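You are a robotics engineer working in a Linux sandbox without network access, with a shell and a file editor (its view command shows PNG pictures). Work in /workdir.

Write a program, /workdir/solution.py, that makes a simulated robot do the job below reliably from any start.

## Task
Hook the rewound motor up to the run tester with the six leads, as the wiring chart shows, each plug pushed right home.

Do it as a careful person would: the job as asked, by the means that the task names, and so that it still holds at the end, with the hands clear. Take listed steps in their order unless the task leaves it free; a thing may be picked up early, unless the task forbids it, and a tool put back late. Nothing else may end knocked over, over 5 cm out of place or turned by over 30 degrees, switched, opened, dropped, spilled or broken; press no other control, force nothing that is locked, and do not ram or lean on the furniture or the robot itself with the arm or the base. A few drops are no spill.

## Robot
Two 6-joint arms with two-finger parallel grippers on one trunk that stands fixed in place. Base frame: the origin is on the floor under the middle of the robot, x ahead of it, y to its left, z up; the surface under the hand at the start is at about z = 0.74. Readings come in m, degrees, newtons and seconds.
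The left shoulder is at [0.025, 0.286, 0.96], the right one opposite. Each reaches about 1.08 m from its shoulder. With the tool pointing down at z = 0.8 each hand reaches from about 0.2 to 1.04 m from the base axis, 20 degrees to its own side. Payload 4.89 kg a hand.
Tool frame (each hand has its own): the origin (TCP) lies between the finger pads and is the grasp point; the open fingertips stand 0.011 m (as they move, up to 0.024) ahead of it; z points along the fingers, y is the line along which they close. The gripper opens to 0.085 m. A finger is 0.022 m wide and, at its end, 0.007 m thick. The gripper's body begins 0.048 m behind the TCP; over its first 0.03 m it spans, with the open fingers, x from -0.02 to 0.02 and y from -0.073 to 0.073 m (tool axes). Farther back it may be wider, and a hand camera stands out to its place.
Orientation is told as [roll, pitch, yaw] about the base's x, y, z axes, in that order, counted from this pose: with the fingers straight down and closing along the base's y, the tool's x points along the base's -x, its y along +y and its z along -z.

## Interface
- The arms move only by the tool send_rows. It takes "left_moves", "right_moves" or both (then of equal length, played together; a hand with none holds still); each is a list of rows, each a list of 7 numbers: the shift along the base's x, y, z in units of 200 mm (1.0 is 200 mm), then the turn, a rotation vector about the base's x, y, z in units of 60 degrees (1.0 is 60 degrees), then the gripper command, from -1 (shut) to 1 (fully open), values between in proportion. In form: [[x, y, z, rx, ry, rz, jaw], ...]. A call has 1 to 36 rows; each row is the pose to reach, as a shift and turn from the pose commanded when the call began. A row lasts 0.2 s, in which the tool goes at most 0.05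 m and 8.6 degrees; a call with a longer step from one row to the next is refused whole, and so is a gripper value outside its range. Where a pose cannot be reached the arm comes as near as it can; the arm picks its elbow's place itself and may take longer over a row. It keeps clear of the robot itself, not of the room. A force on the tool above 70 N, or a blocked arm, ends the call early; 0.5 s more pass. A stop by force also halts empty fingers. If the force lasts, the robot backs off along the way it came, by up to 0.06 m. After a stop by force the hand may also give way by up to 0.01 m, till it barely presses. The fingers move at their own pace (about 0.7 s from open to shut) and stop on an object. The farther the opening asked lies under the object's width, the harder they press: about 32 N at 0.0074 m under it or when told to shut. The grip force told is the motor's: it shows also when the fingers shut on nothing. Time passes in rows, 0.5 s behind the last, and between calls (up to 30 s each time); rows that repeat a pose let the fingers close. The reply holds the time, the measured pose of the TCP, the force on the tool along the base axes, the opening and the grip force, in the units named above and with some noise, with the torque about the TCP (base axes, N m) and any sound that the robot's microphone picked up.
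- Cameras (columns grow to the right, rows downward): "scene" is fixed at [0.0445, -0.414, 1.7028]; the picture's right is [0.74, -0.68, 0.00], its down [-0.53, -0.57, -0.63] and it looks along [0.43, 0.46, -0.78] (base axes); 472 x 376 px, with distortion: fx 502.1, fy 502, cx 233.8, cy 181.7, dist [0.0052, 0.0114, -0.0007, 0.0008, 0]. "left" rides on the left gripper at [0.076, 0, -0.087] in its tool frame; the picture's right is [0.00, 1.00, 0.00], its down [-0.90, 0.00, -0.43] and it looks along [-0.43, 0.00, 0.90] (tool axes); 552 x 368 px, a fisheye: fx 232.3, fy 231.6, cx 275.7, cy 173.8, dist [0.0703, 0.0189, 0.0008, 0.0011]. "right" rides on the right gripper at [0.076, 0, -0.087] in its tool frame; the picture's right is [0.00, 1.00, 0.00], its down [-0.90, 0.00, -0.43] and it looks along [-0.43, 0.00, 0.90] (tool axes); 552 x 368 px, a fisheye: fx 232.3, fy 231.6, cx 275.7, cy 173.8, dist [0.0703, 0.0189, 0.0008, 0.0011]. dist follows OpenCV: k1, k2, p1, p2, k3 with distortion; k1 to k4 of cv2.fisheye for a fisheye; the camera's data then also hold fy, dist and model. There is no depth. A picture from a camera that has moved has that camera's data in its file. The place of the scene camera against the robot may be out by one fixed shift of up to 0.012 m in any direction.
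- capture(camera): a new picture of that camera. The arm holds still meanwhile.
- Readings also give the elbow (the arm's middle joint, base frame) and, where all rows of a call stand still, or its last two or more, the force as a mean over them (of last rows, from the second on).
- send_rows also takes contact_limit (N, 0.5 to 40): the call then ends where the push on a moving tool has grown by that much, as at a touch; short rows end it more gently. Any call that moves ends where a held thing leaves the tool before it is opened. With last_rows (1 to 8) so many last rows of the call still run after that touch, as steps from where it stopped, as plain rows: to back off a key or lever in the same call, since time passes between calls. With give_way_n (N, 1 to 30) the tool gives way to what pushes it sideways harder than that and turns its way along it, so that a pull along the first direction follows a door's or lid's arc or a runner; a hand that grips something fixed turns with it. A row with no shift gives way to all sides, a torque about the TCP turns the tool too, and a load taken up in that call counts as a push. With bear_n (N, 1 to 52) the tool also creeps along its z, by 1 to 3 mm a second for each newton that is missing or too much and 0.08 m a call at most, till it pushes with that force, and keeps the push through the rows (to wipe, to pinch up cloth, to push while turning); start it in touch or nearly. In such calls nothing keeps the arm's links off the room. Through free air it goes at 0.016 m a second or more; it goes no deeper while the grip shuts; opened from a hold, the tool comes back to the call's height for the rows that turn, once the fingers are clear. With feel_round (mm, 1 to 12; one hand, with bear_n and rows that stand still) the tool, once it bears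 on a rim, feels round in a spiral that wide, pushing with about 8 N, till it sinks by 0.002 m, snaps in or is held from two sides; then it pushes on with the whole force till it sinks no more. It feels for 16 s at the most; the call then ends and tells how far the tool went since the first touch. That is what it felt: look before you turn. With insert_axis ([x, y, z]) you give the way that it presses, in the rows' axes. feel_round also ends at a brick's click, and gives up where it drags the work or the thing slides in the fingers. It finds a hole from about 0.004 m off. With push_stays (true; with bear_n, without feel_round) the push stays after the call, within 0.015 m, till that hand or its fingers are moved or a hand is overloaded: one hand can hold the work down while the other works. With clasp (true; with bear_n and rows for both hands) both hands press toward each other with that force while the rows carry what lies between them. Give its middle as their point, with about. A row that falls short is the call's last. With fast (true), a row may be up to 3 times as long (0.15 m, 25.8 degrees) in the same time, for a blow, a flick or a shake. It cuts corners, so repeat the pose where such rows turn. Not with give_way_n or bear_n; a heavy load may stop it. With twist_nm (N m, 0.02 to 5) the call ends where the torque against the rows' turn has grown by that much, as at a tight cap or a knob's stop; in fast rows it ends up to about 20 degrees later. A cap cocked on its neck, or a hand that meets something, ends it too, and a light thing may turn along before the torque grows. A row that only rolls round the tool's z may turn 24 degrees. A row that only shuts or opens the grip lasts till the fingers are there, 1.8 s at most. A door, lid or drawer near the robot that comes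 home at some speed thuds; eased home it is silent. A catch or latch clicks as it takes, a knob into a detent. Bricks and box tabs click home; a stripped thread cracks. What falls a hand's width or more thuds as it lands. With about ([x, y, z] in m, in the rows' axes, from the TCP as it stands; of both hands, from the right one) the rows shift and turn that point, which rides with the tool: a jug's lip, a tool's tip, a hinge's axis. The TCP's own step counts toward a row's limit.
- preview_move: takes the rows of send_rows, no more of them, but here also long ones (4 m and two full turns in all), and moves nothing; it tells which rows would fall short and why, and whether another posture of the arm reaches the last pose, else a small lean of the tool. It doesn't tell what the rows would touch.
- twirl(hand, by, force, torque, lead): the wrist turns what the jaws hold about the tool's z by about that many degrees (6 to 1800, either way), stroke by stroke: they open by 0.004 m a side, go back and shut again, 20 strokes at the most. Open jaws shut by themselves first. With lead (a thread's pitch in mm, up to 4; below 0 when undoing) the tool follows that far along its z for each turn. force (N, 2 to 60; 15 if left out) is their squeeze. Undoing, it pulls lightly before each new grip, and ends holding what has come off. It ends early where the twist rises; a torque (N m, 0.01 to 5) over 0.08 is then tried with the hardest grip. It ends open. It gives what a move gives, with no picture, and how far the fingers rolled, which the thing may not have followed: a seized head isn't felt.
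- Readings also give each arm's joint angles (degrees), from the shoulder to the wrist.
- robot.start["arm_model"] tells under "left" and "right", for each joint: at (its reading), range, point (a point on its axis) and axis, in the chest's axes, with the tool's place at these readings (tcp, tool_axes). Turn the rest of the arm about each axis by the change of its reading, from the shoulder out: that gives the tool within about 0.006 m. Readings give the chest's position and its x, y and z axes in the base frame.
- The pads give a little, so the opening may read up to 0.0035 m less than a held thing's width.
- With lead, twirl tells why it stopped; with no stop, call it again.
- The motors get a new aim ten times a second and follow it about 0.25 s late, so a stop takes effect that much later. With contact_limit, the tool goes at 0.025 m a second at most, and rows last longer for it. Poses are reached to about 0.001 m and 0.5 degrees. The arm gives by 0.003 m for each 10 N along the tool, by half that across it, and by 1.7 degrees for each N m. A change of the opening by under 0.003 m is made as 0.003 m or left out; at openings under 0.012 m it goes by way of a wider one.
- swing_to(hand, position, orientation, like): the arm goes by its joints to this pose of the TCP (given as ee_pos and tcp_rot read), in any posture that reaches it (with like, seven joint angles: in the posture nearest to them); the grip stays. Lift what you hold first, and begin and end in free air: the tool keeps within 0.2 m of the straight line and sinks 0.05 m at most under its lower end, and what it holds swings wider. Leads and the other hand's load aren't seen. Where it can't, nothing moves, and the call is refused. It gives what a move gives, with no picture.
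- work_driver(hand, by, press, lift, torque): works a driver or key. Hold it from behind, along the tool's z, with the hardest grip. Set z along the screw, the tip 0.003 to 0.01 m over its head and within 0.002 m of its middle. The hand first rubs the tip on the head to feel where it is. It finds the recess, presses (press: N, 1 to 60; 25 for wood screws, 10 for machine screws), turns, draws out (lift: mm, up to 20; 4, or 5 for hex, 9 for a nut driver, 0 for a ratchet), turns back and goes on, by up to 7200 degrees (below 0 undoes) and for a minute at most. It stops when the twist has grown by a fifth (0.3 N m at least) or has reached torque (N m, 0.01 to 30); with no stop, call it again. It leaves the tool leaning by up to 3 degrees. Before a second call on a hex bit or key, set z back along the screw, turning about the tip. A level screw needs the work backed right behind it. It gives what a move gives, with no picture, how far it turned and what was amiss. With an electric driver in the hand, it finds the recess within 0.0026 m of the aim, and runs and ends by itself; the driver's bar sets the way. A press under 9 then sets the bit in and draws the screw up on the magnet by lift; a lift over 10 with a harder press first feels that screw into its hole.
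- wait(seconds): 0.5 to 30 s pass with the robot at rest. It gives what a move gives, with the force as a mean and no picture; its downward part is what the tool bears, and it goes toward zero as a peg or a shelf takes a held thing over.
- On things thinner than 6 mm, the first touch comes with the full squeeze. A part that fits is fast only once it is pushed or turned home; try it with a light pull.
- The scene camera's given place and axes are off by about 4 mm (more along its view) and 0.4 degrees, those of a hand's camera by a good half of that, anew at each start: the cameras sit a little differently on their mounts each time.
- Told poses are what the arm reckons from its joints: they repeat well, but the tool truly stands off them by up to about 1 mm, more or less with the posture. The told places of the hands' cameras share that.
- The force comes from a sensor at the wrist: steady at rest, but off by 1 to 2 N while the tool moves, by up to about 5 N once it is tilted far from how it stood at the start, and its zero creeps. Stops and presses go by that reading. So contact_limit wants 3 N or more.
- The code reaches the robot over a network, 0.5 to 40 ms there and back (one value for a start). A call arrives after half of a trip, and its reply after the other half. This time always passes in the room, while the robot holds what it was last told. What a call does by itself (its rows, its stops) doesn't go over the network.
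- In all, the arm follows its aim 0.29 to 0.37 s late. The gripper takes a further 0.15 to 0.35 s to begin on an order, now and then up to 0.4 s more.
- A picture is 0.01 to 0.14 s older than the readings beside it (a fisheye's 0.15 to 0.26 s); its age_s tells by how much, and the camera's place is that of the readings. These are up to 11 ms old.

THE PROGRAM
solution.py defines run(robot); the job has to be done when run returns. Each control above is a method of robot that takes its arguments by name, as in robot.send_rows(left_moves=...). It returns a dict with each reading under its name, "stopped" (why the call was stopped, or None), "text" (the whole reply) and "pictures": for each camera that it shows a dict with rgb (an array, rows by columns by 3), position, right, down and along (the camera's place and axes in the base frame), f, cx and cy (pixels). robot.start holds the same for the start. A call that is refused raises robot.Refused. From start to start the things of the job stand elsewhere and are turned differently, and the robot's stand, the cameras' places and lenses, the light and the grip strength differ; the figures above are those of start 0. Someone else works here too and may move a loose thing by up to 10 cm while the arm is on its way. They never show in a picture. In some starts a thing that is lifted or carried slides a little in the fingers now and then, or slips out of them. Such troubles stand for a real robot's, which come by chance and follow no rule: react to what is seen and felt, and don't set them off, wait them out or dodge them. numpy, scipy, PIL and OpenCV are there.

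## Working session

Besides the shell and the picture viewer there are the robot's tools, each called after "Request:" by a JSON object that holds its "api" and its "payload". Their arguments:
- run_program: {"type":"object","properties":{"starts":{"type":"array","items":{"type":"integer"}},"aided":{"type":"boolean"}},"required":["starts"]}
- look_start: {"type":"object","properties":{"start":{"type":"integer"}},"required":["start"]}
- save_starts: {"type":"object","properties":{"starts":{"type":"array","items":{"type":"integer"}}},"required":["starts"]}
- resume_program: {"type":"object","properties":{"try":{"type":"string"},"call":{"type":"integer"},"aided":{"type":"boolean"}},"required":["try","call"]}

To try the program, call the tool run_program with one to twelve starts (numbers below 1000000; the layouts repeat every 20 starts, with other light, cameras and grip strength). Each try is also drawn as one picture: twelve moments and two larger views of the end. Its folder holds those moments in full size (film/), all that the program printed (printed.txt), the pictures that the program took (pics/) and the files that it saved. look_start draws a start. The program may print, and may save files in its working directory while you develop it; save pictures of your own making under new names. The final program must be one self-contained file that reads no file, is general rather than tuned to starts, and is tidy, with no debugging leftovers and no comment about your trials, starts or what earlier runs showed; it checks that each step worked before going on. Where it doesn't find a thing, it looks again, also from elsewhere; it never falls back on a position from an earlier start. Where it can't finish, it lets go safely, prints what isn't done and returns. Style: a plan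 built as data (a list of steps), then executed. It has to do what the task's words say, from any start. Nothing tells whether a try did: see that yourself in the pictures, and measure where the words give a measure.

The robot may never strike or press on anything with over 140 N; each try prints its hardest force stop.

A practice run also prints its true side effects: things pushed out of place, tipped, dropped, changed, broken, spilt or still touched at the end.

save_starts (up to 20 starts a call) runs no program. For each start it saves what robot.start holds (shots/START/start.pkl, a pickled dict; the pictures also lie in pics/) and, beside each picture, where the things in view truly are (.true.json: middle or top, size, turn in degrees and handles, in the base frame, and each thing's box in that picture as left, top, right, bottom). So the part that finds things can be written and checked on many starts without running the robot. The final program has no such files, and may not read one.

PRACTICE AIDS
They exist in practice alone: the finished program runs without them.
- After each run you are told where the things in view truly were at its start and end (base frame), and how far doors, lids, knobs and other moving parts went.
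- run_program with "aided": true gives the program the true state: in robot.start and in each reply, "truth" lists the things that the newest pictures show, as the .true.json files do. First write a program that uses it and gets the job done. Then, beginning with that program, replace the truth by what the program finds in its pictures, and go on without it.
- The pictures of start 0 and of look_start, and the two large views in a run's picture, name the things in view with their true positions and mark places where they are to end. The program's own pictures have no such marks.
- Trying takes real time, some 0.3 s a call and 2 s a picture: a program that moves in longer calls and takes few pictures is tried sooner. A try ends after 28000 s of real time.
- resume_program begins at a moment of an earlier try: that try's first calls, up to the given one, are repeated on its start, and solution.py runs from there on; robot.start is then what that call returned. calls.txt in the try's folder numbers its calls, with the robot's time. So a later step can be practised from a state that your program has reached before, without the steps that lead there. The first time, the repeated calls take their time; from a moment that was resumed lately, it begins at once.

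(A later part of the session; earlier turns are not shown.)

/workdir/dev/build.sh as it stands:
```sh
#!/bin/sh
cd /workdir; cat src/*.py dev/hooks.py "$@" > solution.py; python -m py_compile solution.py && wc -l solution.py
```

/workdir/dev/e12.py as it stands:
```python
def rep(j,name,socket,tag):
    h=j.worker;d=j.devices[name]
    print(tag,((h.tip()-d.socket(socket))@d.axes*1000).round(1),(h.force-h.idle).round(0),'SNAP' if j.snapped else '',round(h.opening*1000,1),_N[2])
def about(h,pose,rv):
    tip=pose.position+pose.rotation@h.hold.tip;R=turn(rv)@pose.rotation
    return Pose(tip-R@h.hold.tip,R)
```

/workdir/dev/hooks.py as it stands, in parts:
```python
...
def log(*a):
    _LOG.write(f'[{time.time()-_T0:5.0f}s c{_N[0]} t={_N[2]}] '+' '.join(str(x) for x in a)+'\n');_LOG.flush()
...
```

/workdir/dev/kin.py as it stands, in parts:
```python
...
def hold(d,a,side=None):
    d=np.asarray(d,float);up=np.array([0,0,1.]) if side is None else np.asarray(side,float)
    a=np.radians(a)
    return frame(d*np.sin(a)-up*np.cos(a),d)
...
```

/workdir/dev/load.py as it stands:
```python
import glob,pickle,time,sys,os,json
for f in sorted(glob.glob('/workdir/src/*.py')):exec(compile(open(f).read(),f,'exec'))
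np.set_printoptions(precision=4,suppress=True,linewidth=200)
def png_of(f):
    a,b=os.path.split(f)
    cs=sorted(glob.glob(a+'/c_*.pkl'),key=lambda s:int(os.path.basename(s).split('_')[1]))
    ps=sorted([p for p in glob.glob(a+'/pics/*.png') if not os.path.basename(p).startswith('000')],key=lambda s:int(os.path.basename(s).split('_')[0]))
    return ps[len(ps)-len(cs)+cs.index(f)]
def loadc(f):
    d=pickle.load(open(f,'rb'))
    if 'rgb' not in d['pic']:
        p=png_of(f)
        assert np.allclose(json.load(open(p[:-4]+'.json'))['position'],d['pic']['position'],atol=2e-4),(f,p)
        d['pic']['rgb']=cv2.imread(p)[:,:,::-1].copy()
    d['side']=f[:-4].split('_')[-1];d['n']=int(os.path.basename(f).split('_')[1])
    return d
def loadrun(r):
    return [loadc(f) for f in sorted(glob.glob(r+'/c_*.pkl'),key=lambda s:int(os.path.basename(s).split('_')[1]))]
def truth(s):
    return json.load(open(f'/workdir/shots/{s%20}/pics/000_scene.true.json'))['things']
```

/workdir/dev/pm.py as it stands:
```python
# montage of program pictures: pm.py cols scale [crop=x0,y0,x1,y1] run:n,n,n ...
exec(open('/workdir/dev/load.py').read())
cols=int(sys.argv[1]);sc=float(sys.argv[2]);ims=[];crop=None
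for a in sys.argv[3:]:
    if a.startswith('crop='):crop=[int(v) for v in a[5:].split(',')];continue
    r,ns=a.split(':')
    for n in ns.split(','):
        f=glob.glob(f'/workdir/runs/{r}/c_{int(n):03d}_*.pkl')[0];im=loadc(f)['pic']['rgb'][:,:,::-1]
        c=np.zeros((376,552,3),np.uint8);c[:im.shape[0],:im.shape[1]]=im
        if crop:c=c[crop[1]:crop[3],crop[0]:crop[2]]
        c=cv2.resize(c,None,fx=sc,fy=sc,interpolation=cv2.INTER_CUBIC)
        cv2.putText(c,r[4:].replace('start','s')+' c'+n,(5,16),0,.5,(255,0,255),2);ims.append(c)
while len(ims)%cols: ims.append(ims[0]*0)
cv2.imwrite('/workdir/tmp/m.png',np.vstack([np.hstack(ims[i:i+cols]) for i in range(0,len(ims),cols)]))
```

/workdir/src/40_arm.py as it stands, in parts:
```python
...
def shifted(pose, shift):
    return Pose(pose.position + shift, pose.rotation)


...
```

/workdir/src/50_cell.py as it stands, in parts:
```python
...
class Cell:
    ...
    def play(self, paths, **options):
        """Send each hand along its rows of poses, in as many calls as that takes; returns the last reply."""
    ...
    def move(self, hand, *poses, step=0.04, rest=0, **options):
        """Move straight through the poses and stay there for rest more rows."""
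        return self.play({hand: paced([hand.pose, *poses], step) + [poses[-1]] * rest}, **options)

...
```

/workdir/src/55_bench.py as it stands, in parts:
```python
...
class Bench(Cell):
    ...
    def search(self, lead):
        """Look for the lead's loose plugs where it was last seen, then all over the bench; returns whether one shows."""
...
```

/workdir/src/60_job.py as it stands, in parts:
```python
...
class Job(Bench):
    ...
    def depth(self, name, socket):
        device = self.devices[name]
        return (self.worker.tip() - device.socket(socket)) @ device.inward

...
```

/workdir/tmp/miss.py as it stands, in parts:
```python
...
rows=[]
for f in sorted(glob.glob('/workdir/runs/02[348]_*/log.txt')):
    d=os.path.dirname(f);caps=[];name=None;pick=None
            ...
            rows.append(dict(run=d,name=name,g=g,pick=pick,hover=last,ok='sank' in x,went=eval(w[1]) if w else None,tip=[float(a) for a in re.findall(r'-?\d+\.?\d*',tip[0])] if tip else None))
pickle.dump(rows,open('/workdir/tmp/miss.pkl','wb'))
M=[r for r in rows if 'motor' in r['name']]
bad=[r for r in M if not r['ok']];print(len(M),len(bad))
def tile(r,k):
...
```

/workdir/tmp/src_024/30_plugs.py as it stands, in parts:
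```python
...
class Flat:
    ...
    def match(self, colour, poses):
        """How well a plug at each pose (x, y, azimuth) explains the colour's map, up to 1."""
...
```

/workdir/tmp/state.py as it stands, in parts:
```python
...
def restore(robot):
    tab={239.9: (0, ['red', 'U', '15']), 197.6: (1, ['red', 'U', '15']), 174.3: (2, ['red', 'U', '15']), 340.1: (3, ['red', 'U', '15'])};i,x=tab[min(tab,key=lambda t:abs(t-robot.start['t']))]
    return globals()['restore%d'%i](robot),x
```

```bash
cd /workdir; python dev/ins.py 031_start41 | cut -c1-120; grep -n "===== plug_motor first white" runs/031_start41/log.txt | head -2; awk '/===== plug_motor first white/{f=1} /===== plug_tester second/{if(f)exit} f' runs/031_start41/log.txt | sed -n '/feel_round/,$p' | cut -c9-215 | sed 's/  */ /g;s/,//g;s/t=[0-9.]*\]//'
```

```text
## 031_start41
84 tester red     t45 s10 k0 feel  6s ok [11.5  0.5  0.3] Fmax 13 end 15.8  | 
134 motor red      t55 s15 k-20 feel  4s ok [ 0.7 -0.5 -8.7] Fmax 12 end 13.3  | 
183 tester yellow  t45 s10 k0 feel  5s ok [ 7.8  0.  -1. ] Fmax 27 end 11.8  | 
241 motor yellow   t55 s15 k10 feel  4s ok [ 1.  -0.3 -9.1] Fmax 16 end 15.4  | 
297 tester blue    t45 s10 k0 feel  7s ok [10.4  0.1 -1.1] Fmax 19 end 14.9  | 
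352 motor blue     t55 s15 k20 feel 11s ok [ 1.6 -1.6 -7.3] Fmax 15 end 8.6 NOSNAP | 
408 motor blue     t55 s15 k-10 feel 14s ok [ -3.7  -1.8 -16. ] Fmax 15 end 17.7 NOSNAP | 
481 motor blue     t45 s15 k-10 feel  5s ok [ 0.8 -0.7 -9.6] Fmax 15 end 15.5  | 
537 tester green   t45 s20 k20 feel  5s ok [ 6.5  0.7 -1.3] Fmax 18 end 15.6  | 
593 motor green    t55 s0 k10 feel  4s ok [ 0.9 -0.1 -8.5] Fmax 20 end 15.5  | 
658 tester first w t45 s30 k0 feel  9s ok [12.5  0.9 -0.9] Fmax 29 end 16.7  | 
719 motor first wh t55 s0 k10 feel  3s ok [ 0.4  0.1 -7.6] Fmax 14 end 13.5  | 
802 tester second  t45 s40 k0 feel  6s ok [10.9  1.5 -0.7] Fmax 14 end 16.7  | 
854 motor second w t55 s0 k10 feel  4s ok [  0.5  -0.1 -10. ] Fmax 17 end 15.6  | 
913:[ 2143s c685 t=998.0] ===== plug_motor first white
1177:[ 3053s c874 t=1265.6] ===== plug_motor first white
c719  send R2 p=[0.7211 0.119 0.9327] r=[0.1 -35.5 13.0] F=[-1.7 -0.2 1.6] o=0.0119 {'bear_n': 10 'feel_round': 5} ['the right tool went since the first touch: [0.0 -0.0001 -0.0056]' 'st
c719  tip [ 0.4 0.1 -7.6] 0.0
c720  send R1 p=[0.721 0.1189 0.9326] r=[0.2 -35.7 12.9] F=[-1.8 -0.6 5.5] o=0.0119 
c720  tip [ 0.5 0. -7.6] 3.9
c721  send R1 p=[0.7208 0.1189 0.932] r=[0.2 -36.1 12.9] F=[-2.8 -0.5 11.1] o=0.0119 
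c721  tip [ 0.6 0.1 -8.1] 9.5
c722  send R1 p=[0.7207 0.1189 0.9305] r=[0.2 -36.3 12.9] F=[-2.7 -1.3 13.2] o=0.0119 
c722  tip [ 0.7 0.1 -9.5] 11.6
c723  send R1 p=[0.7207 0.119 0.9305] r=[0.1 -36.3 12.9] F=[-5.0 -3.3 15.6] o=0.0119 
c723  tip [ 0.7 0.1 -9.5] 14.0
c724  send R1 p=[0.7205 0.1189 0.9304] r=[0.1 -36.4 12.9] F=[-2.0 -0.7 1.4] o=0.0119 
c725  send R2 p=[0.7206 0.119 0.9305] r=[0.0 -35.9 12.9] F=[-4.3 -2.6 -4.3] o=0.0119 
c725  pull 5.9
c726  send R1 p=[0.7206 0.119 0.9306] r=[0.0 -35.9 12.9] F=[-2.2 -1.1 -0.1] o=0.0119 
c727  send R1 p=[0.7206 0.1188 0.9309] r=[0.1 -35.8 12.9] F=[-1.2 -0.9 1.3] o=0.0184 
c728  send R4 p=[0.7339 0.1219 0.9533] r=[0.1 -35.8 12.9] F=[-2.4 0.4 0.2] o=0.0184 
c729  send R1 p=[0.734 0.1217 0.9534] r=[0.0 -35.8 12.9] F=[-2.0 -0.3 0.5] o=0.0061 
c729  tip [ 0.5 -0.3 -9.6] -1.1
c730  send R1 p=[0.7338 0.1217 0.9533] r=[0.1 -36.0 12.9] F=[-2.1 -0.3 5.7] o=0.0061 
c730  tip [ 0.5 -0.2 -9.7] 4.1
c731  send R1 p=[0.7338 0.122 0.9515] r=[0.2 -36.2 12.8] F=[-1.6 -0.3 9.5] o=0.0061 
c731  tip [ 0.8 0.2 -11.5] 7.9
c732  send R1 p=[0.7338 0.1222 0.9495] r=[0.2 -36.3 12.8] F=[-1.6 -0.3 12.0] o=0.0061 ['heard: snap']
c732  tip [ 1. 0.4 -13.5] 10.4
c733  send R1 p=[0.7339 0.1223 0.9495] r=[0.1 -36.1 12.8] F=[-3.5 -1.0 1.5] o=0.0061 
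c734  send R13 p=[0.7334 0.1228 0.9489] r=[-0.1 -36.5 12.7] F=[-2.4 -1.2 15.3] o=0.0061 
c735  send R1 p=[0.7335 0.1228 0.9489] r=[-0.1 -36.6 12.7] F=[-1.5 -0.5 1.1] o=0.0061 
c735  WOBBLE 22.099999999999998 -137.5
c735  SEAT 13.5 14.0
c736  send R1 p=[0.7334 0.1227 0.9487] r=[-0.1 -36.6 12.7] F=[-2.0 0.2 -0.1] o=0.0207 
c737  send R5 p=[0.6935 0.1233 1.009] r=[-0.1 -36.6 12.7] F=[-1.1 0.4 0.7] o=0.0207 
c738  cap right
```

```bash
cd /workdir && cat > tmp/st.py <<'EOF'
import re,glob,sys,numpy as np
out=[]
for f in sorted(glob.glob(f'/workdir/runs/{sys.argv[1]}_*/log.txt')):
    L=[(int(m[1]),m[2]) for l in open(f) if (m:=re.match(r'\[ *\d+s c(\d+) t=[\d.]+\] +(.*)',l))];cur=None
    for i,(c,x) in enumerate(L):
        if '=====' in x:name=' '.join(x.split()[1:])[5:]
        if 'feel_round' in x:
            F0=[np.array(eval(m[1])) for _,y in L[i-3:i] if (m:=re.search(r'F=(\[.*?\])',y))][-1]
            cur=dict(r=f.split('/')[3][9:],c=c,n=name,S=[],F=[],early=None);out.append(cur)
        if cur is None:continue
        m=re.search(r'R\d+ p.*F=(\[.*?\]) o=([\d.]+)',x)
        if m and 'R13' in x:F=np.array(eval(m[1]))-F0
        if 'heard: snap' in x and cur['early'] is None:cur['early']=float(m[2])>.009
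        if x.startswith('SEAT'):cur['S'].append([float(a) for a in x.split()[1:]]);cur['F'].append(np.linalg.norm(F))
for dev in('motor','tester'):
    B=[c for c in out if c['S'] and dev in c['n']];q=[0,5,25,50,75,95,100]
    print(dev,len(B),'start',np.percentile([c['S'][0][0] for c in B],q).round(1),'end',np.percentile([c['S'][-1][1] for c in B],q).round(1),'F',np.percentile([c['F'][-1] for c in B],q).round(1),'n',np.bincount([len(c['S']) for c in B]))
    for c in sorted(B,key=lambda c:c['S'][-1][1])[:9]:print('  ',c['r'],c['c'],c['n'],c['S'],np.round(c['F']),c['early'])
    print(' gains',np.percentile([c['S'][-1][1]-c['S'][0][0] for c in B],q).round(1))
EOF
python tmp/st.py 031; python dev/ins.py 031 | grep -c NOSNAP;  python dev/ins.py 031 | grep -E "##|NOSNAP" | cut -c1-110
```

```text
motor 72 start [11.7 13.1 14.  15.5 16.2 17.1 17.6] end [12.8 13.8 15.7 16.8 17.3 17.7 18. ] F [ 9.  12.9 14.5 15.9 17.2 21.9 33. ] n [ 0 37 23 12]
   48 603 motor green [[11.7, 12.4], [12.4, 12.8]] [11. 12.] False
   51 248 motor yellow [[12.5, 12.8]] [13.] False
   51 133 motor red [[13.4, 13.7]] [13.] False
   70 650 motor green [[13.3, 13.7]] [15.] False
   51 479 motor green [[13.7, 13.8]] [13.] False
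   41 134 motor red [[13.2, 13.9]] [15.] True
   41 719 motor first white [[13.5, 14.0]] [14.] False
   70 548 motor blue [[13.7, 14.1]] [14.] True
   70 781 motor first white [[13.9, 14.3]] [14.] False
 gains [0.  0.2 0.5 0.7 1.7 3.1 5.2]
tester 72 start [12.3 13.9 15.4 16.3 17.6 19.1 20.3] end [16.3 16.4 17.6 19.  21.2 22.6 26.5] F [18.7 22.3 24.2 25.5 26.7 31.4 38.2] n [ 0  4 32 36]
   56 312 tester blue [[12.3, 15.3], [15.3, 16.5], [16.5, 16.3]] [18. 23. 27.] True
   70 383 tester yellow [[13.9, 15.4], [15.4, 16.6], [16.6, 16.3]] [21. 23. 25.] False
   56 200 tester yellow [[14.8, 16.2], [16.2, 16.4]] [19. 25.] False
   56 421 tester green [[14.1, 16.1], [16.1, 16.4]] [20. 24.] False
   70 596 tester green [[14.1, 16.2], [16.2, 16.4]] [26. 29.] False
   70 494 tester blue [[15.6, 16.5], [16.5, 16.6]] [25. 27.] False
   41 297 tester blue [[14.9, 16.6], [16.6, 16.7]] [22. 26.] False
   51 419 tester green [[13.8, 14.5], [14.5, 15.5], [15.5, 16.7]] [23. 22. 23.] False
   46 425 tester blue [[14.5, 15.6], [15.6, 16.5], [16.5, 16.8]] [22. 24. 24.] False
 gains [ 0.3  0.6  1.8  2.5  4.   5.5 10.5]
14
## 031_start41
352 motor blue     t55 s15 k20 feel 11s ok [ 1.6 -1.6 -7.3] Fmax 15 end 8.6 NOSNAP | 
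408 motor blue     t55 s15 k-10 feel 14s ok [ -3.7  -1.8 -16. ] Fmax 15 end 17.7 NOSNAP | 
## 031_start43
## 031_start45
## 031_start46
266 motor yellow   t55 s15 k20 feel 18s NO [ 3.3 -4.4 -4.6]  NOSNAP | 
## 031_start47
253 motor yellow   t55 s15 k0 feel  8s ok [  0.9   0.6 -10.7] Fmax 26 end 16.1 NOSNAP | 
## 031_start48
241 motor yellow   t55 s15 k-10 feel 10s ok [-2.3  1.1 -5.2] Fmax 14 end 7.7 NOSNAP | 
410 motor blue     t55 s15 k-20 feel 17s NO [ 4.9 -2.  -8.4]  NOSNAP | 
784 motor first wh t55 s0 k10 feel 17s NO [ 2.3 -5.5 -6.9]  NOSNAP | 
831 motor first wh t55 s0 k10 feel 17s NO [ 3.9 -3.4 -5.2]  NOSNAP | 
900 motor first wh t55 s0 k-20 feel 17s NO [ 3.3 -3.9 -4.3]  NOSNAP | 
947 motor first wh t55 s0 k-20 feel 17s NO [ 4.5 -3.8 -6.8]  NOSNAP | 
## 031_start51
547 tester first w t35 s10 k0 feel 18s NO [1.9 2.6 4.3]  NOSNAP | 
793 motor second w t55 s0 k10 feel 17s NO [ 3.3 -3.4 -3.6]  NOSNAP | 
## 031_start52
## 031_start55
## 031_start56
## 031_start62
## 031_start70
140 motor red      t55 s15 k-20 feel  5s ok [-2.3  0.8 -1.3] Fmax 14 end 1.4 NOSNAP | 
194 motor red      t45 s15 k0 feel 18s NO [ 4.8 -2.8 -9. ]  NOSNAP | 
```

```bash
cd /workdir && grep -h "SETBACK" runs/031_*/log.txt | sed 's/^.*SETBACK//' | sort | uniq -c | sort -rn | cut -c1-150; grep -c "TOW" runs/031_*/log.txt | tr '\n' ' ' | sed 's/runs.031_start//g;s/.log.txt//g'
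```

```text
     10  ('second white',) the fingers did not get the lead 
      8  ('second white',) its other end is not in the tester 
      5  ('first white',) the plug did not go home 
      3  ('yellow',) the plug did not go home 
      3  ('blue',) the plug did not go home 
      2  ('red',) the plug did not go home 
      2  ('first white',) the fingers did not get the lead 
      1  ('second white',) the plug did not go home 
      1  ('red',) the lead slipped out of the fingers 
      1  ('red',) the fingers did not get the lead 
      1  ('first white',) the lead slipped out of the fingers 
41:0 43:0 45:0 46:2 47:0 48:2 51:0 52:0 55:4 56:0 62:0 70:2 
```

```bash
cd /workdir && ls runs/031_start41/film | tail -4; grep -E "cap " runs/031_start41/log.txt | grep -oE " c(7[1-9][0-9]|8[0-9][0-9]) .*" | awk '{printf "%s:%s ",$1,$4}'; python dev/pm.py 2 1.1 031_start41:718,738,$(grep -E "cap left" runs/031_start41/log.txt | grep -oE " c8[0-9][0-9] " | tail -1 | tr -d ' c'),$(grep -E "cap right" runs/031_start41/log.txt | grep -oE " c8[0-9][0-9] " | tail -1 | tr -d ' c')
```

```text
08_802s.png
09_932s.png
10_1142s.png
11_1271s.png
c718:right c738:right c743:left c750:left c769:right c776:right c789:scene c792:right c799:right c801:right c819:right c826:left c831:right c838:right c853:right c874:right c877:scene 
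```

View /workdir/tmp/m.png

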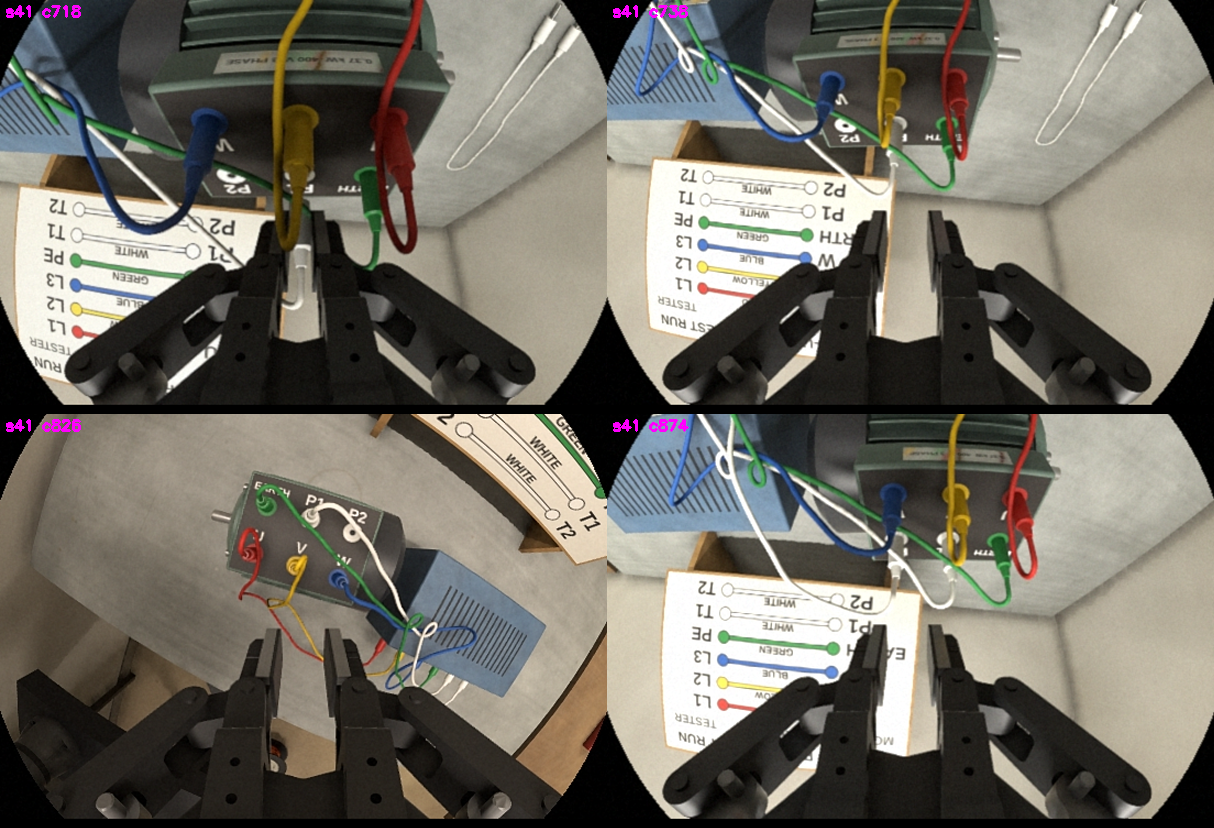

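```bash
cd /workdir && sed -e "s#runs/02\[348\]_#runs/031_#; s#tmp/miss.pkl#tmp/miss31.pkl#" -e "s#bad=\[r for r in M if not r\['ok'\]\]#bad=[r for r in M if not r['ok'] or (r['run'][-2:],r['hover']) in (('41',351),('41',407),('47',252),('48',240),('70',139))]#" tmp/miss.py > tmp/miss31.py && python tmp/miss31.py; grep -h " check motor" runs/031_start48/log.txt | cut -c9-120 | tail -8
```

```text
85 15
031_start41 motor blue ('55', '15', '20') 351 (0.0001, -0.0007, -0.0104)
031_start41 motor blue ('55', '15', '-10') 407 (-0.0038, -0.0024, -0.0153)
031_start46 motor yellow ('55', '15', '20') 265 (0.0033, -0.0044, -0.0046)
031_start47 motor yellow ('55', '15', '0') 252 (0.0013, 0.0013, -0.0114)
031_start47 motor blue ('55', '15', '-20') 467 (-0.0008, 0.0001, -0.0058)
031_start48 motor yellow ('55', '15', '-10') 240 (-0.0032, 0.0009, -0.0068)
031_start48 motor blue ('55', '15', '-20') 409 (0.0049, -0.002, -0.0084)
031_start48 motor first white ('55', '0', '10') 783 (0.0023, -0.0055, -0.0069)
031_start48 motor first white ('55', '0', '10') 830 (0.0039, -0.0034, -0.0052)
031_start48 motor first white ('55', '0', '-20') 899 (0.0033, -0.0039, -0.0043)
031_start48 motor first white ('55', '0', '-20') 946 (0.0045, -0.0038, -0.0068)
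031_start51 motor second white ('55', '0', '10') 792 (0.0033, -0.0034, -0.0036)
031_start70 motor red ('55', '15', '-20') 139 (-0.0022, 0.0011, -0.0064)
031_start70 motor red ('45', '15', '0') 193 (0.0048, -0.0028, -0.009)
031_start70 motor yellow ('55', '15', '-10') 439 (0.0006, -0.0003, -0.0045)
c428 t=607.1] check motor ['W', 'EARTH', 'P1', 'P2'] 4 [0.4539 0.0115 0.0668]
c574 t=808.0] check motor ['EARTH', 'P1', 'P2'] 3 [ 0.3852 -0.1507  0.0994]
c756 t=1057.1] check motor ['P1', 'P2'] 2 [ 0.2553 -0.3572  0.3701]
c802 t=1133.9] check motor ['P1', 'P2'] 2 [0.5182 0.0247 0.4823]
c849 t=1214.5] check motor ['P1', 'P2'] 2 [ 0.3026 -0.0238  0.4898]
c918 t=1316.3] check motor ['P1', 'P2'] 2 [0.4779 0.2175 0.447 ]
c965 t=1395.0] check motor ['P1', 'P2'] 2 [0.5264 0.0342 0.519 ]
c1135 t=1650.5] check motor ['P2'] 1 [0.4143 0.0552 0.3191]
```

View /workdir/tmp/m.png

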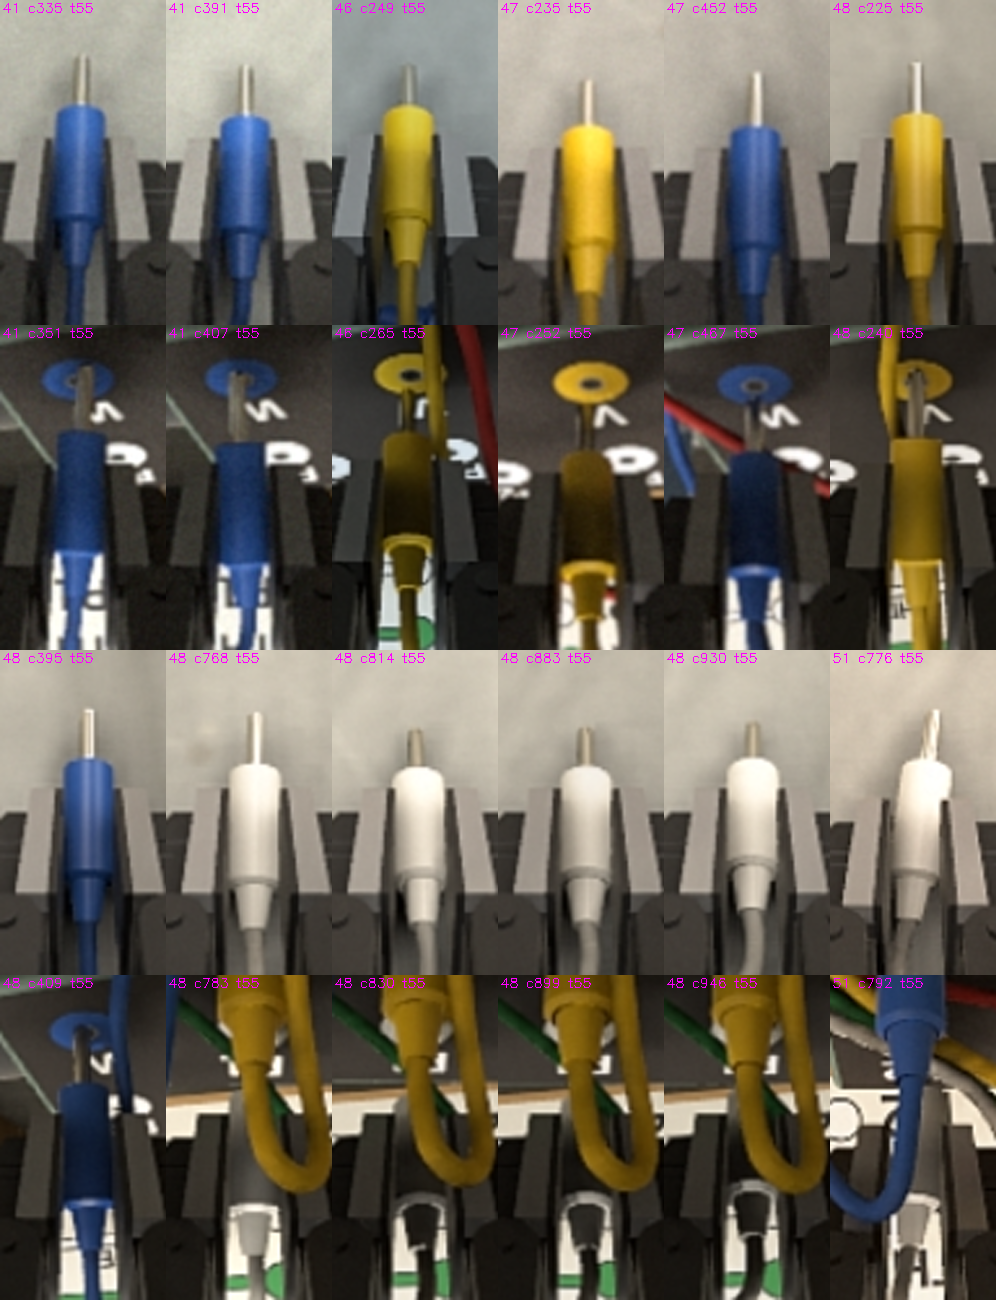

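```bash
cd /workdir && cat > tmp/x.py <<'EOF'
def run(robot):
    j,(lead,socket,spin)=restore(robot);h=j.worker;h.lead=lead;d=j.devices['motor']
    def rd(n=5):
        r=j.play({h:[h.pose]*n});return np.array(r['right_ft_force']),np.array(r['right_moment']),r
    start=h.pose
    Z=[rd() for _ in range(4)]
    for F,M,r in Z:print('free',F,M)
    print(r['text'][-500:])
    r=robot.wait(seconds=3);print('wait',r['right_ft_force'],r['right_moment'])
    F0,M0=np.mean([z[0] for z in Z],0),np.mean([z[1] for z in Z],0)
    for deep in(.008,.010,.012):
        j.move(h,shifted(start,deep*d.inward),step=.003)
        for _ in range(3):
            F,M,r=rd();R=h.measured.rotation;f,m=(F-F0)@R,(M-M0)@R
            res=m-np.cross(h.hold.tip,f);lever=np.cross(h.hold.under,f)[1]
            print(deep,'F',F-F0,'M',M-M0,'under mm',round(res[1]/lever*1000,1),'depth',round(j.depth('motor',socket)*1000,1))
    j.move(h,start,step=.003);print(rd()[:2])
EOF
sh dev/build.sh tmp/state.py dev/e12.py tmp/x.py
```

```text
1831 solution.py
```

Request:
{"api": "resume_program", "payload": {"try": "028_start57", "call": 172}}

```text
start 57: the program ran to its end; ended at 272 s after 19 calls; force stops 0; side effects: test lead1 a is still touched; picture: runs/032_start57/film.png
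truly, at the start (base frame, m): red lead middle [0.442, -0.302, 0.743]; red plug middle [0.465, -0.161, 0.746], turned -179.0 degrees; red plug middle [0.48, -0.151, 0.746], turned 170.0 degrees; yellow lead middle [0.413, 0.174, 0.742]; yellow plug middle [0.401, 0.023, 0.746], turned -12.0 degrees; yellow plug middle [0.362, 0.032, 0.746], turned 169.0 degrees; blue lead middle [0.656, -0.405, 0.742]; blue plug middle [0.54, -0.502, 0.746], turned -58.0 degrees; blue plug middle [0.518, -0.468, 0.746], turned 123.0 degrees; green lead middle [0.476, 0.125, 0.742]; green plug middle [0.497, -0.025, 0.746], turned 0.0 degrees; green plug middle [0.457, -0.025, 0.746], turned -179.0 degrees; white lead middle [0.416, -0.217, 0.743]; white plug middle [0.384, -0.072, 0.746], turned -169.0 degrees; white plug middle [0.407, -0.067, 0.746], turned -171.0 degrees; white lead middle [0.571, 0.455, 0.742]
truly, at the end (base frame, m): red lead middle [0.532, 0.118, 0.825]; red plug middle [0.585, 0.185, 0.923], turned 170.0 degrees; red plug middle [0.562, -0.033, 0.792], turned 78.0 degrees; yellow lead middle [0.413, 0.174, 0.742]; yellow plug middle [0.401, 0.023, 0.746], turned -12.0 degrees; yellow plug middle [0.362, 0.032, 0.746], turned 169.0 degrees; blue lead middle [0.656, -0.405, 0.742]; blue plug middle [0.54, -0.502, 0.746], turned -58.0 degrees; blue plug middle [0.518, -0.469, 0.746], turned 122.0 degrees; green lead middle [0.476, 0.125, 0.742]; green plug middle [0.497, -0.025, 0.746], turned 0.0 degrees; green plug middle [0.457, -0.025, 0.746], turned -179.0 degrees; white lead middle [0.471, -0.196, 0.742]; white plug middle [0.378, -0.073, 0.746], turned 28.0 degrees; white plug middle [0.414, -0.06, 0.746], turned 37.0 degrees; white lead middle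 [0.571, 0.455, 0.742]
free [ 0.4 -0.2  2.9] [ 0.15  0.34 -0.03]
free [ 0.2 -0.2  2.9] [ 0.15  0.32 -0.01]
free [0.6 0.1 2.6] [ 0.1   0.34 -0.05]
free [ 0.4 -0.5  2.5] [ 0.18  0.32 -0.01]

right_ee_pos: [0.5703, 0.1903, 0.9452]
right_tcp_rot: [0.1, -35.0, -22.3]
right_ft_force: [0.4, -0.5, 2.5]
right_mean force: [0.45, -0.09, 2.7]
right_moment: [0.18, 0.32, -0.01]
right_opening: 0.0116
right_finger_force: 25.9
right_joint angles: [49.9, 43.3, 0.0, 68.7, 124.2, 123.0, 68.6]
right_elbow: [0.2421, -0.1919, 1.2689]
right joints allow a turn about the tool's z of: [100.0, -240.0]
chest position: [-0.0001, -0.0001, 0.9601]
chest axes: [[1.0, 0.0, 0.0], [0.0, 1.0, 0.0], [0.0, 0.0, 1.0]]
wait [0.6, -0.3, 2.7] [0.15, 0.35, -0.03]
0.008 F [-0.6   -0.6    5.675] M [-0.105 -0.11  -0.025] under mm 10.4 depth -0.3
0.008 F [-0.5   -0.5    5.775] M [-0.095 -0.1   -0.015] under mm 7.2 depth -0.3
0.008 F [-0.3   -0.3    5.675] M [-0.105 -0.1   -0.025] under mm 7.4 depth -0.3
0.01 F [-0.6   -1.2    8.975] M [-0.115 -0.13  -0.025] under mm 1.3 depth -0.4
0.01 F [-0.2   -0.4    8.775] M [-0.155 -0.1   -0.065] under mm -0.1 depth -0.4
0.01 F [-0.3   -0.3    8.475] M [-0.135 -0.15  -0.035] under mm 5.8 depth -0.5
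0.012 F [-0.8   -0.1   12.375] M [-0.085 -0.11  -0.005] under mm -3.9 depth -0.4
0.012 F [-0.7    0.    12.475] M [-0.075 -0.13  -0.025] under mm -3.1 depth -0.4
0.012 F [-0.9    0.1   12.475] M [-0.095 -0.18  -0.015] under mm 2.1 depth -0.4
(array([ 0.3, -0.1,  1.6]), array([ 0.08,  0.24, -0.05]))
```

```bash
cd /workdir; awk '/===== plug_tester second white/{f=1} f' runs/031_start55/log.txt | grep -vE "send|prev|tip |WOB|SEAT|pull|cap |brace|recheck|other end|===== plug_(motor|tester [rybgf])" | cut -c9-190 | sed 's/  */ /g;s/array//g;s/t=[0-9.]*\]//' | head -70
```

```text
c690  ===== plug_tester second white
c690  far cost right 3.03
c690  BRING OUT
c690  spot [-0.2 0.04] 0.007
c690  spot [-0.2 0.04] 0.007
c690  far cost left -0.41
c695  shown second white [(([0.4802, 0.4132]), 136, 0.96)]
c695  grasp left 0.43 [0.4802 0.4132] 136 tilt 35 spin 0 skew 0 (np.float32(0.0), 0)
c699  touch 0.5
c718  far cost right 0.4
c723  shown second white [(([0.4442, 0.025 ]), -97, 0.95), (([0.4617, 0.0295]), -92, 0.77)]
c723  grasp right 7.43 [0.4442 0.025 ] -97 tilt 55 spin 20 skew 0 (np.float32(0.797875), -0.0033)
c723  BRING OUT
c723  spot [-0.2 0.04] 0.007
c723  spot [-0.2 0.04] 0.007
c723  far cost right -0.7
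c726  shown second white [(([0.4442, 0.0255]), -96, 0.94), (([0.4619, 0.0297]), -92, 0.87)]
c726  grasp right 7.2 [0.4442 0.0255] -96 tilt 35 spin 0 skew 0 (np.float32(0.8983047), -0.0033)
c730  touch 12.0
c733  touch 11.8
c735  SETBACK ('second white',) the fingers did not get the lead 
c736  ===== plug_tester second white
c736  far cost right -0.31
c739  shown second white [(([0.4439, 0.0247]), -97, 0.95), (([0.4622, 0.0312]), -88, 0.84)]
c739  grasp right 6.46 [0.4439 0.0247] -97 tilt 55 spin 20 skew 0 (np.float32(0.67724997), -0.0033)
c739  BRING OUT
c739  spot [-0.2 0.04] 0.007
c739  spot [-0.2 0.04] 0.007
c739  far cost left -0.73
c744  shown second white [(([0.4442, 0.0245]), -96, 0.94), (([0.4632, 0.0295]), -88, 0.93)]
c744  grasp left 5.46 [0.4442 0.0245] -96 tilt 20 spin 0 skew 0 (np.float32(0.6548867), -0.0033)
c748  touch 12.5
c751  touch 12.0
c753  SETBACK ('second white',) the fingers did not get the lead 
c754  ===== plug_tester second white
c754  far cost right -0.36
c759  shown second white [(([0.4442, 0.0245]), -95, 0.95), (([0.4627, 0.0297]), -89, 0.9)]
c759  grasp right 5.85 [0.4442 0.0245] -95 tilt 55 spin 20 skew 0 (np.float32(0.6009414), -0.0033)
c759  BRING OUT
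c759  spot [-0.2 0.04] 0.007
c759  spot [-0.2 0.04] 0.007
c759  far cost left -0.74
c764  shown second white [(([0.4454, 0.0235]), -96, 0.94), (([0.4647, 0.0287]), -87, 0.93)]
c764  grasp left 5.39 [0.4454 0.0235] -96 tilt 5 spin 0 skew 0 (np.float32(0.62135154), -0.0033)
c768  touch 12.1
c771  touch 12.5
c773  SETBACK ('second white',) the fingers did not get the lead 
c774  ===== plug_tester second white
c774  far cost right -0.38
c774  BRING OUT
c774  spot [-0.2 0.04] 0.007
c774  spot [-0.2 0.04] 0.007
c774  far cost right -0.76
c779  shown second white [(([0.4437, 0.0245]), -97, 0.93), (([0.4634, 0.0292]), -88, 0.91)]
c779  grasp right 3.52 [0.4437 0.0245] -97 tilt 50 spin 0 skew 0 (np.float32(0.36316794), -0.0033)
c783  touch 12.0
c786  touch 10.9
c788  SETBACK ('second white',) the fingers did not get the lead 
c789  ===== plug_tester second white
c789  far cost right -0.4
c789  BRING OUT
c789  spot [-0.2 0.04] 0.007
c789  spot [-0.2 0.04] 0.007
c789  far cost right -0.78
c792  shown second white [(([0.4442, 0.025 ]), -96, 0.95), (([0.4647, 0.0307]), -87, 0.89)]
c792  grasp right 3.49 [0.4442 0.025 ] -96 tilt 35 spin 0 skew -10 (np.float32(0.41162503), -0.0033)
c792  TOW
c795  cord right [0.47 0.03 0.746] 4 (np.float64(0.63), 0, Plug(colour='white', centre=([0.465, 0.032, 0.746]), azimuth=90, score=np.float32(0.49720186)))
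c799  touch 11.6
c802  touch 10.7
```

```bash
cd /workdir && awk '/===== plug_tester second white/{f=1} f' runs/031_start55/log.txt | grep -E "grasp|touch|cord |TOW|SETB|spot" | grep -v "other end" | cut -c9-150 | sed 's/  */ /g;s/array//g;s/t=[0-9.]*\]//;s/np.float..//g' | sed -n '38,75p'; python dev/pm.py 2 1.1 031_start55:695,702,723,792; sed -n '/def clutter/,/def cords/p' src/30_plugs.py
```

```text
c802  touch 10.7
c804  SETBACK ('second white',) the fingers did not get the lead 
c805  spot [-0.2 0.04] 0.007
c805  spot [-0.2 0.04] 0.007
c805  TOW
c808  cord right [0.46 0.065 0.746] 8 ((-0.15), 0, Plug(colour='white', centre=([0.468, 0.029, 0.746]), azimuth=270, 
c812  touch 9.5
c815  touch 5.3
c817  SETBACK ('second white',) the fingers did not get the lead 
c821  grasp right 0.84 [0.4654 0.0302] -84 tilt 55 spin 20 skew 0 ((0.09959375), 0.0033)
c825  touch 11.1
c828  touch 10.1
c830  SETBACK ('second white',) the fingers did not get the lead 
c834  grasp right 0.82 [0.4657 0.029 ] -84 tilt 45 spin 40 skew 0 ((0.0888125), 0.0033)
c838  touch 10.9
c841  touch 8.3
c843  SETBACK ('second white',) the fingers did not get the lead 
c852  spot [-0.2 0.04] 0.007
c852  spot [-0.2 0.04] 0.007
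c855  grasp right -0.49 [0.4644 0.0295] -84 tilt 35 spin 0 skew 0 ((0.066), 0.0033)
c859  touch 9.9
c862  touch 4.2
c864  SETBACK ('second white',) the fingers did not get the lead 
c865  spot [-0.2 0.04] 0.007
c865  spot [-0.2 0.04] 0.007
c865  TOW
c868  cord right [0.435 0. 0.746] 4 ((-0.36), 0, Plug(colour='white', centre=([0.462, 0.035, 0.746]), azimuth=270, 
c872  touch 5.2
c875  touch 4.4
c877  SETBACK ('second white',) the fingers did not get the lead 
c881  grasp right 1.28 [0.4604 0.0292] -87 tilt 55 spin 20 skew -10 ((0.1373086), 0.0033)
c885  touch 9.9
c888  touch 2.4
c891  spot [-0.13 -0.445] 0.008
c912  brace touch 2.7
c917  send R2 p=[0.6111, -0.2425, 0.81] r=[-33.5, 48.0, 153.9] F=[-0.9, -2.3, 0.7] o=0.0115 {'bear_n': 10, 'feel_round': 5} ['the r
c950  grasp right 1.49 [ 0.4948 -0.4276] -79 tilt 55 spin 0 skew 10 ((0.0), 0)
c954  touch 0.1
    def clutter(self, plug, hold, skew, opening):
        """How much lies where the fingers would come down beside the plug, and their best shift sideways."""
        ahead, across = heading(plug.azimuth + skew), heading(plug.azimuth + skew + 90)
        spot = plug.centre + (BODY / 2 - hold.back) * heading(plug.azimuth)
        reach = opening / 2 + 0.009
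        u, v = (a.reshape(-1, 1) for a in np.meshgrid(np.arange(-0.009, 0.0091, 0.0015), np.arange(-reach, reach, 0.001)))
        amounts = []
        for aside in (0, -0.002, 0.002, -0.0033, 0.0033):
            points = spot + u * ahead + (v + aside) * across
            beside = np.abs((points - plug.centre) @ heading(plug.azimuth + 90)) > PLUG_RADIUS + 0.0025
            amounts.append((self.grid.read(self.busy, points[beside]).sum() / 50 + 20 * abs(aside), aside))
        return min(amounts)
```

View /workdir/tmp/m.png

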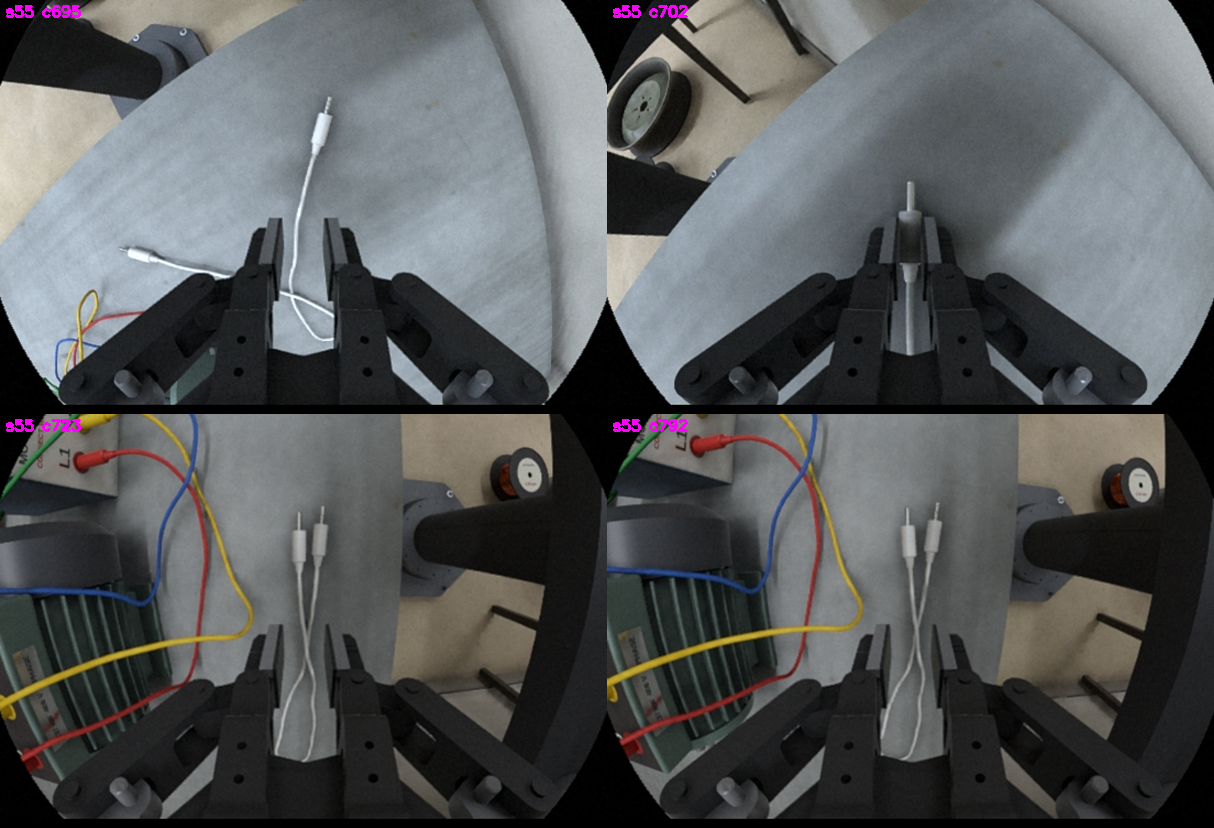

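```bash
cd /workdir && sed -n '/def cords/,/^$/p' src/30_plugs.py; grep -h " touch " runs/02[348]_*/log.txt runs/031_*/log.txt | grep -v "brace\|first touch" | awk '{v=$NF; if(p>3){printf "%s>%s ",p,v;p=0}else p=v}' | fold -w 200; grep -n "GIVE" src/*.py
```

```text
    def cords(self, colour):
        """Straight stretches of cord of that colour with free bench on both sides, told as if they were plugs."""
        ridge, found = self.grid.blur(self.maps[colour], 0.001), []
        points = self.grid.points()[(ridge > 0.5) & self.bench][::9]
        for azimuth in range(0, 180, 15) if len(points) else ():
            along = points[:, None] + np.outer(np.arange(-0.012, 0.0121, 0.004), heading(azimuth))
            beside = [self.grid.read(self.busy + ~self.seen, along + side * gap * heading(azimuth + 90))
                      for side in (-1, 1) for gap in (0.007, 0.011, 0.015, 0.019)]
            scores = self.grid.read(ridge, along).min(1) - 4 * np.mean(beside, axis=(0, 2))
            found += [Plug(colour, point, azimuth, score) for point, score in zip(points, scores) if score > 0.35]
        return distinct(found, 0.012)

4.1>3.8 4.1>2.9 7.6>11.2 9.0>10.3 8.9>9.3 4.9>3.7 3.6>3.9 4.0>3.8 4.1>4.2 4.5>8.3 3.9>3.8 3.3>3.9 3.5>3.7 3.1>3.1 3.4>1.0 9.1>10.2 11.2>4.7 11.4>4.9 4.6>1.0 3.7>4.3 3.1>2.7 12.1>10.8 9.2>5.5 3.6>2.3 1
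2.0>11.8 12.5>12.0 12.1>12.5 12.0>10.9 11.6>10.7 9.5>5.3 11.1>10.1 10.9>8.3 9.9>4.2 5.2>4.4 9.9>2.4 11.2>11.5 6.3>1.1 4.4>1.2 src/60_job.py:16:GIVE = 0.00042          # metres that arm and pads yield for each newton along the pin
src/60_job.py:405:            self.play({hand: [shifted(hand.pose, min(0.0035, GIVE * missing + 0.0004) * inward)]})
src/60_job.py:411:        upright, tip = hand.measured.rotation, hand.tip() + GIVE * force * device.inward
src/60_job.py:432:                self.play({hand: [shifted(hand.pose, 0.6 * GIVE * (hand.force - hand.idle))]})
```

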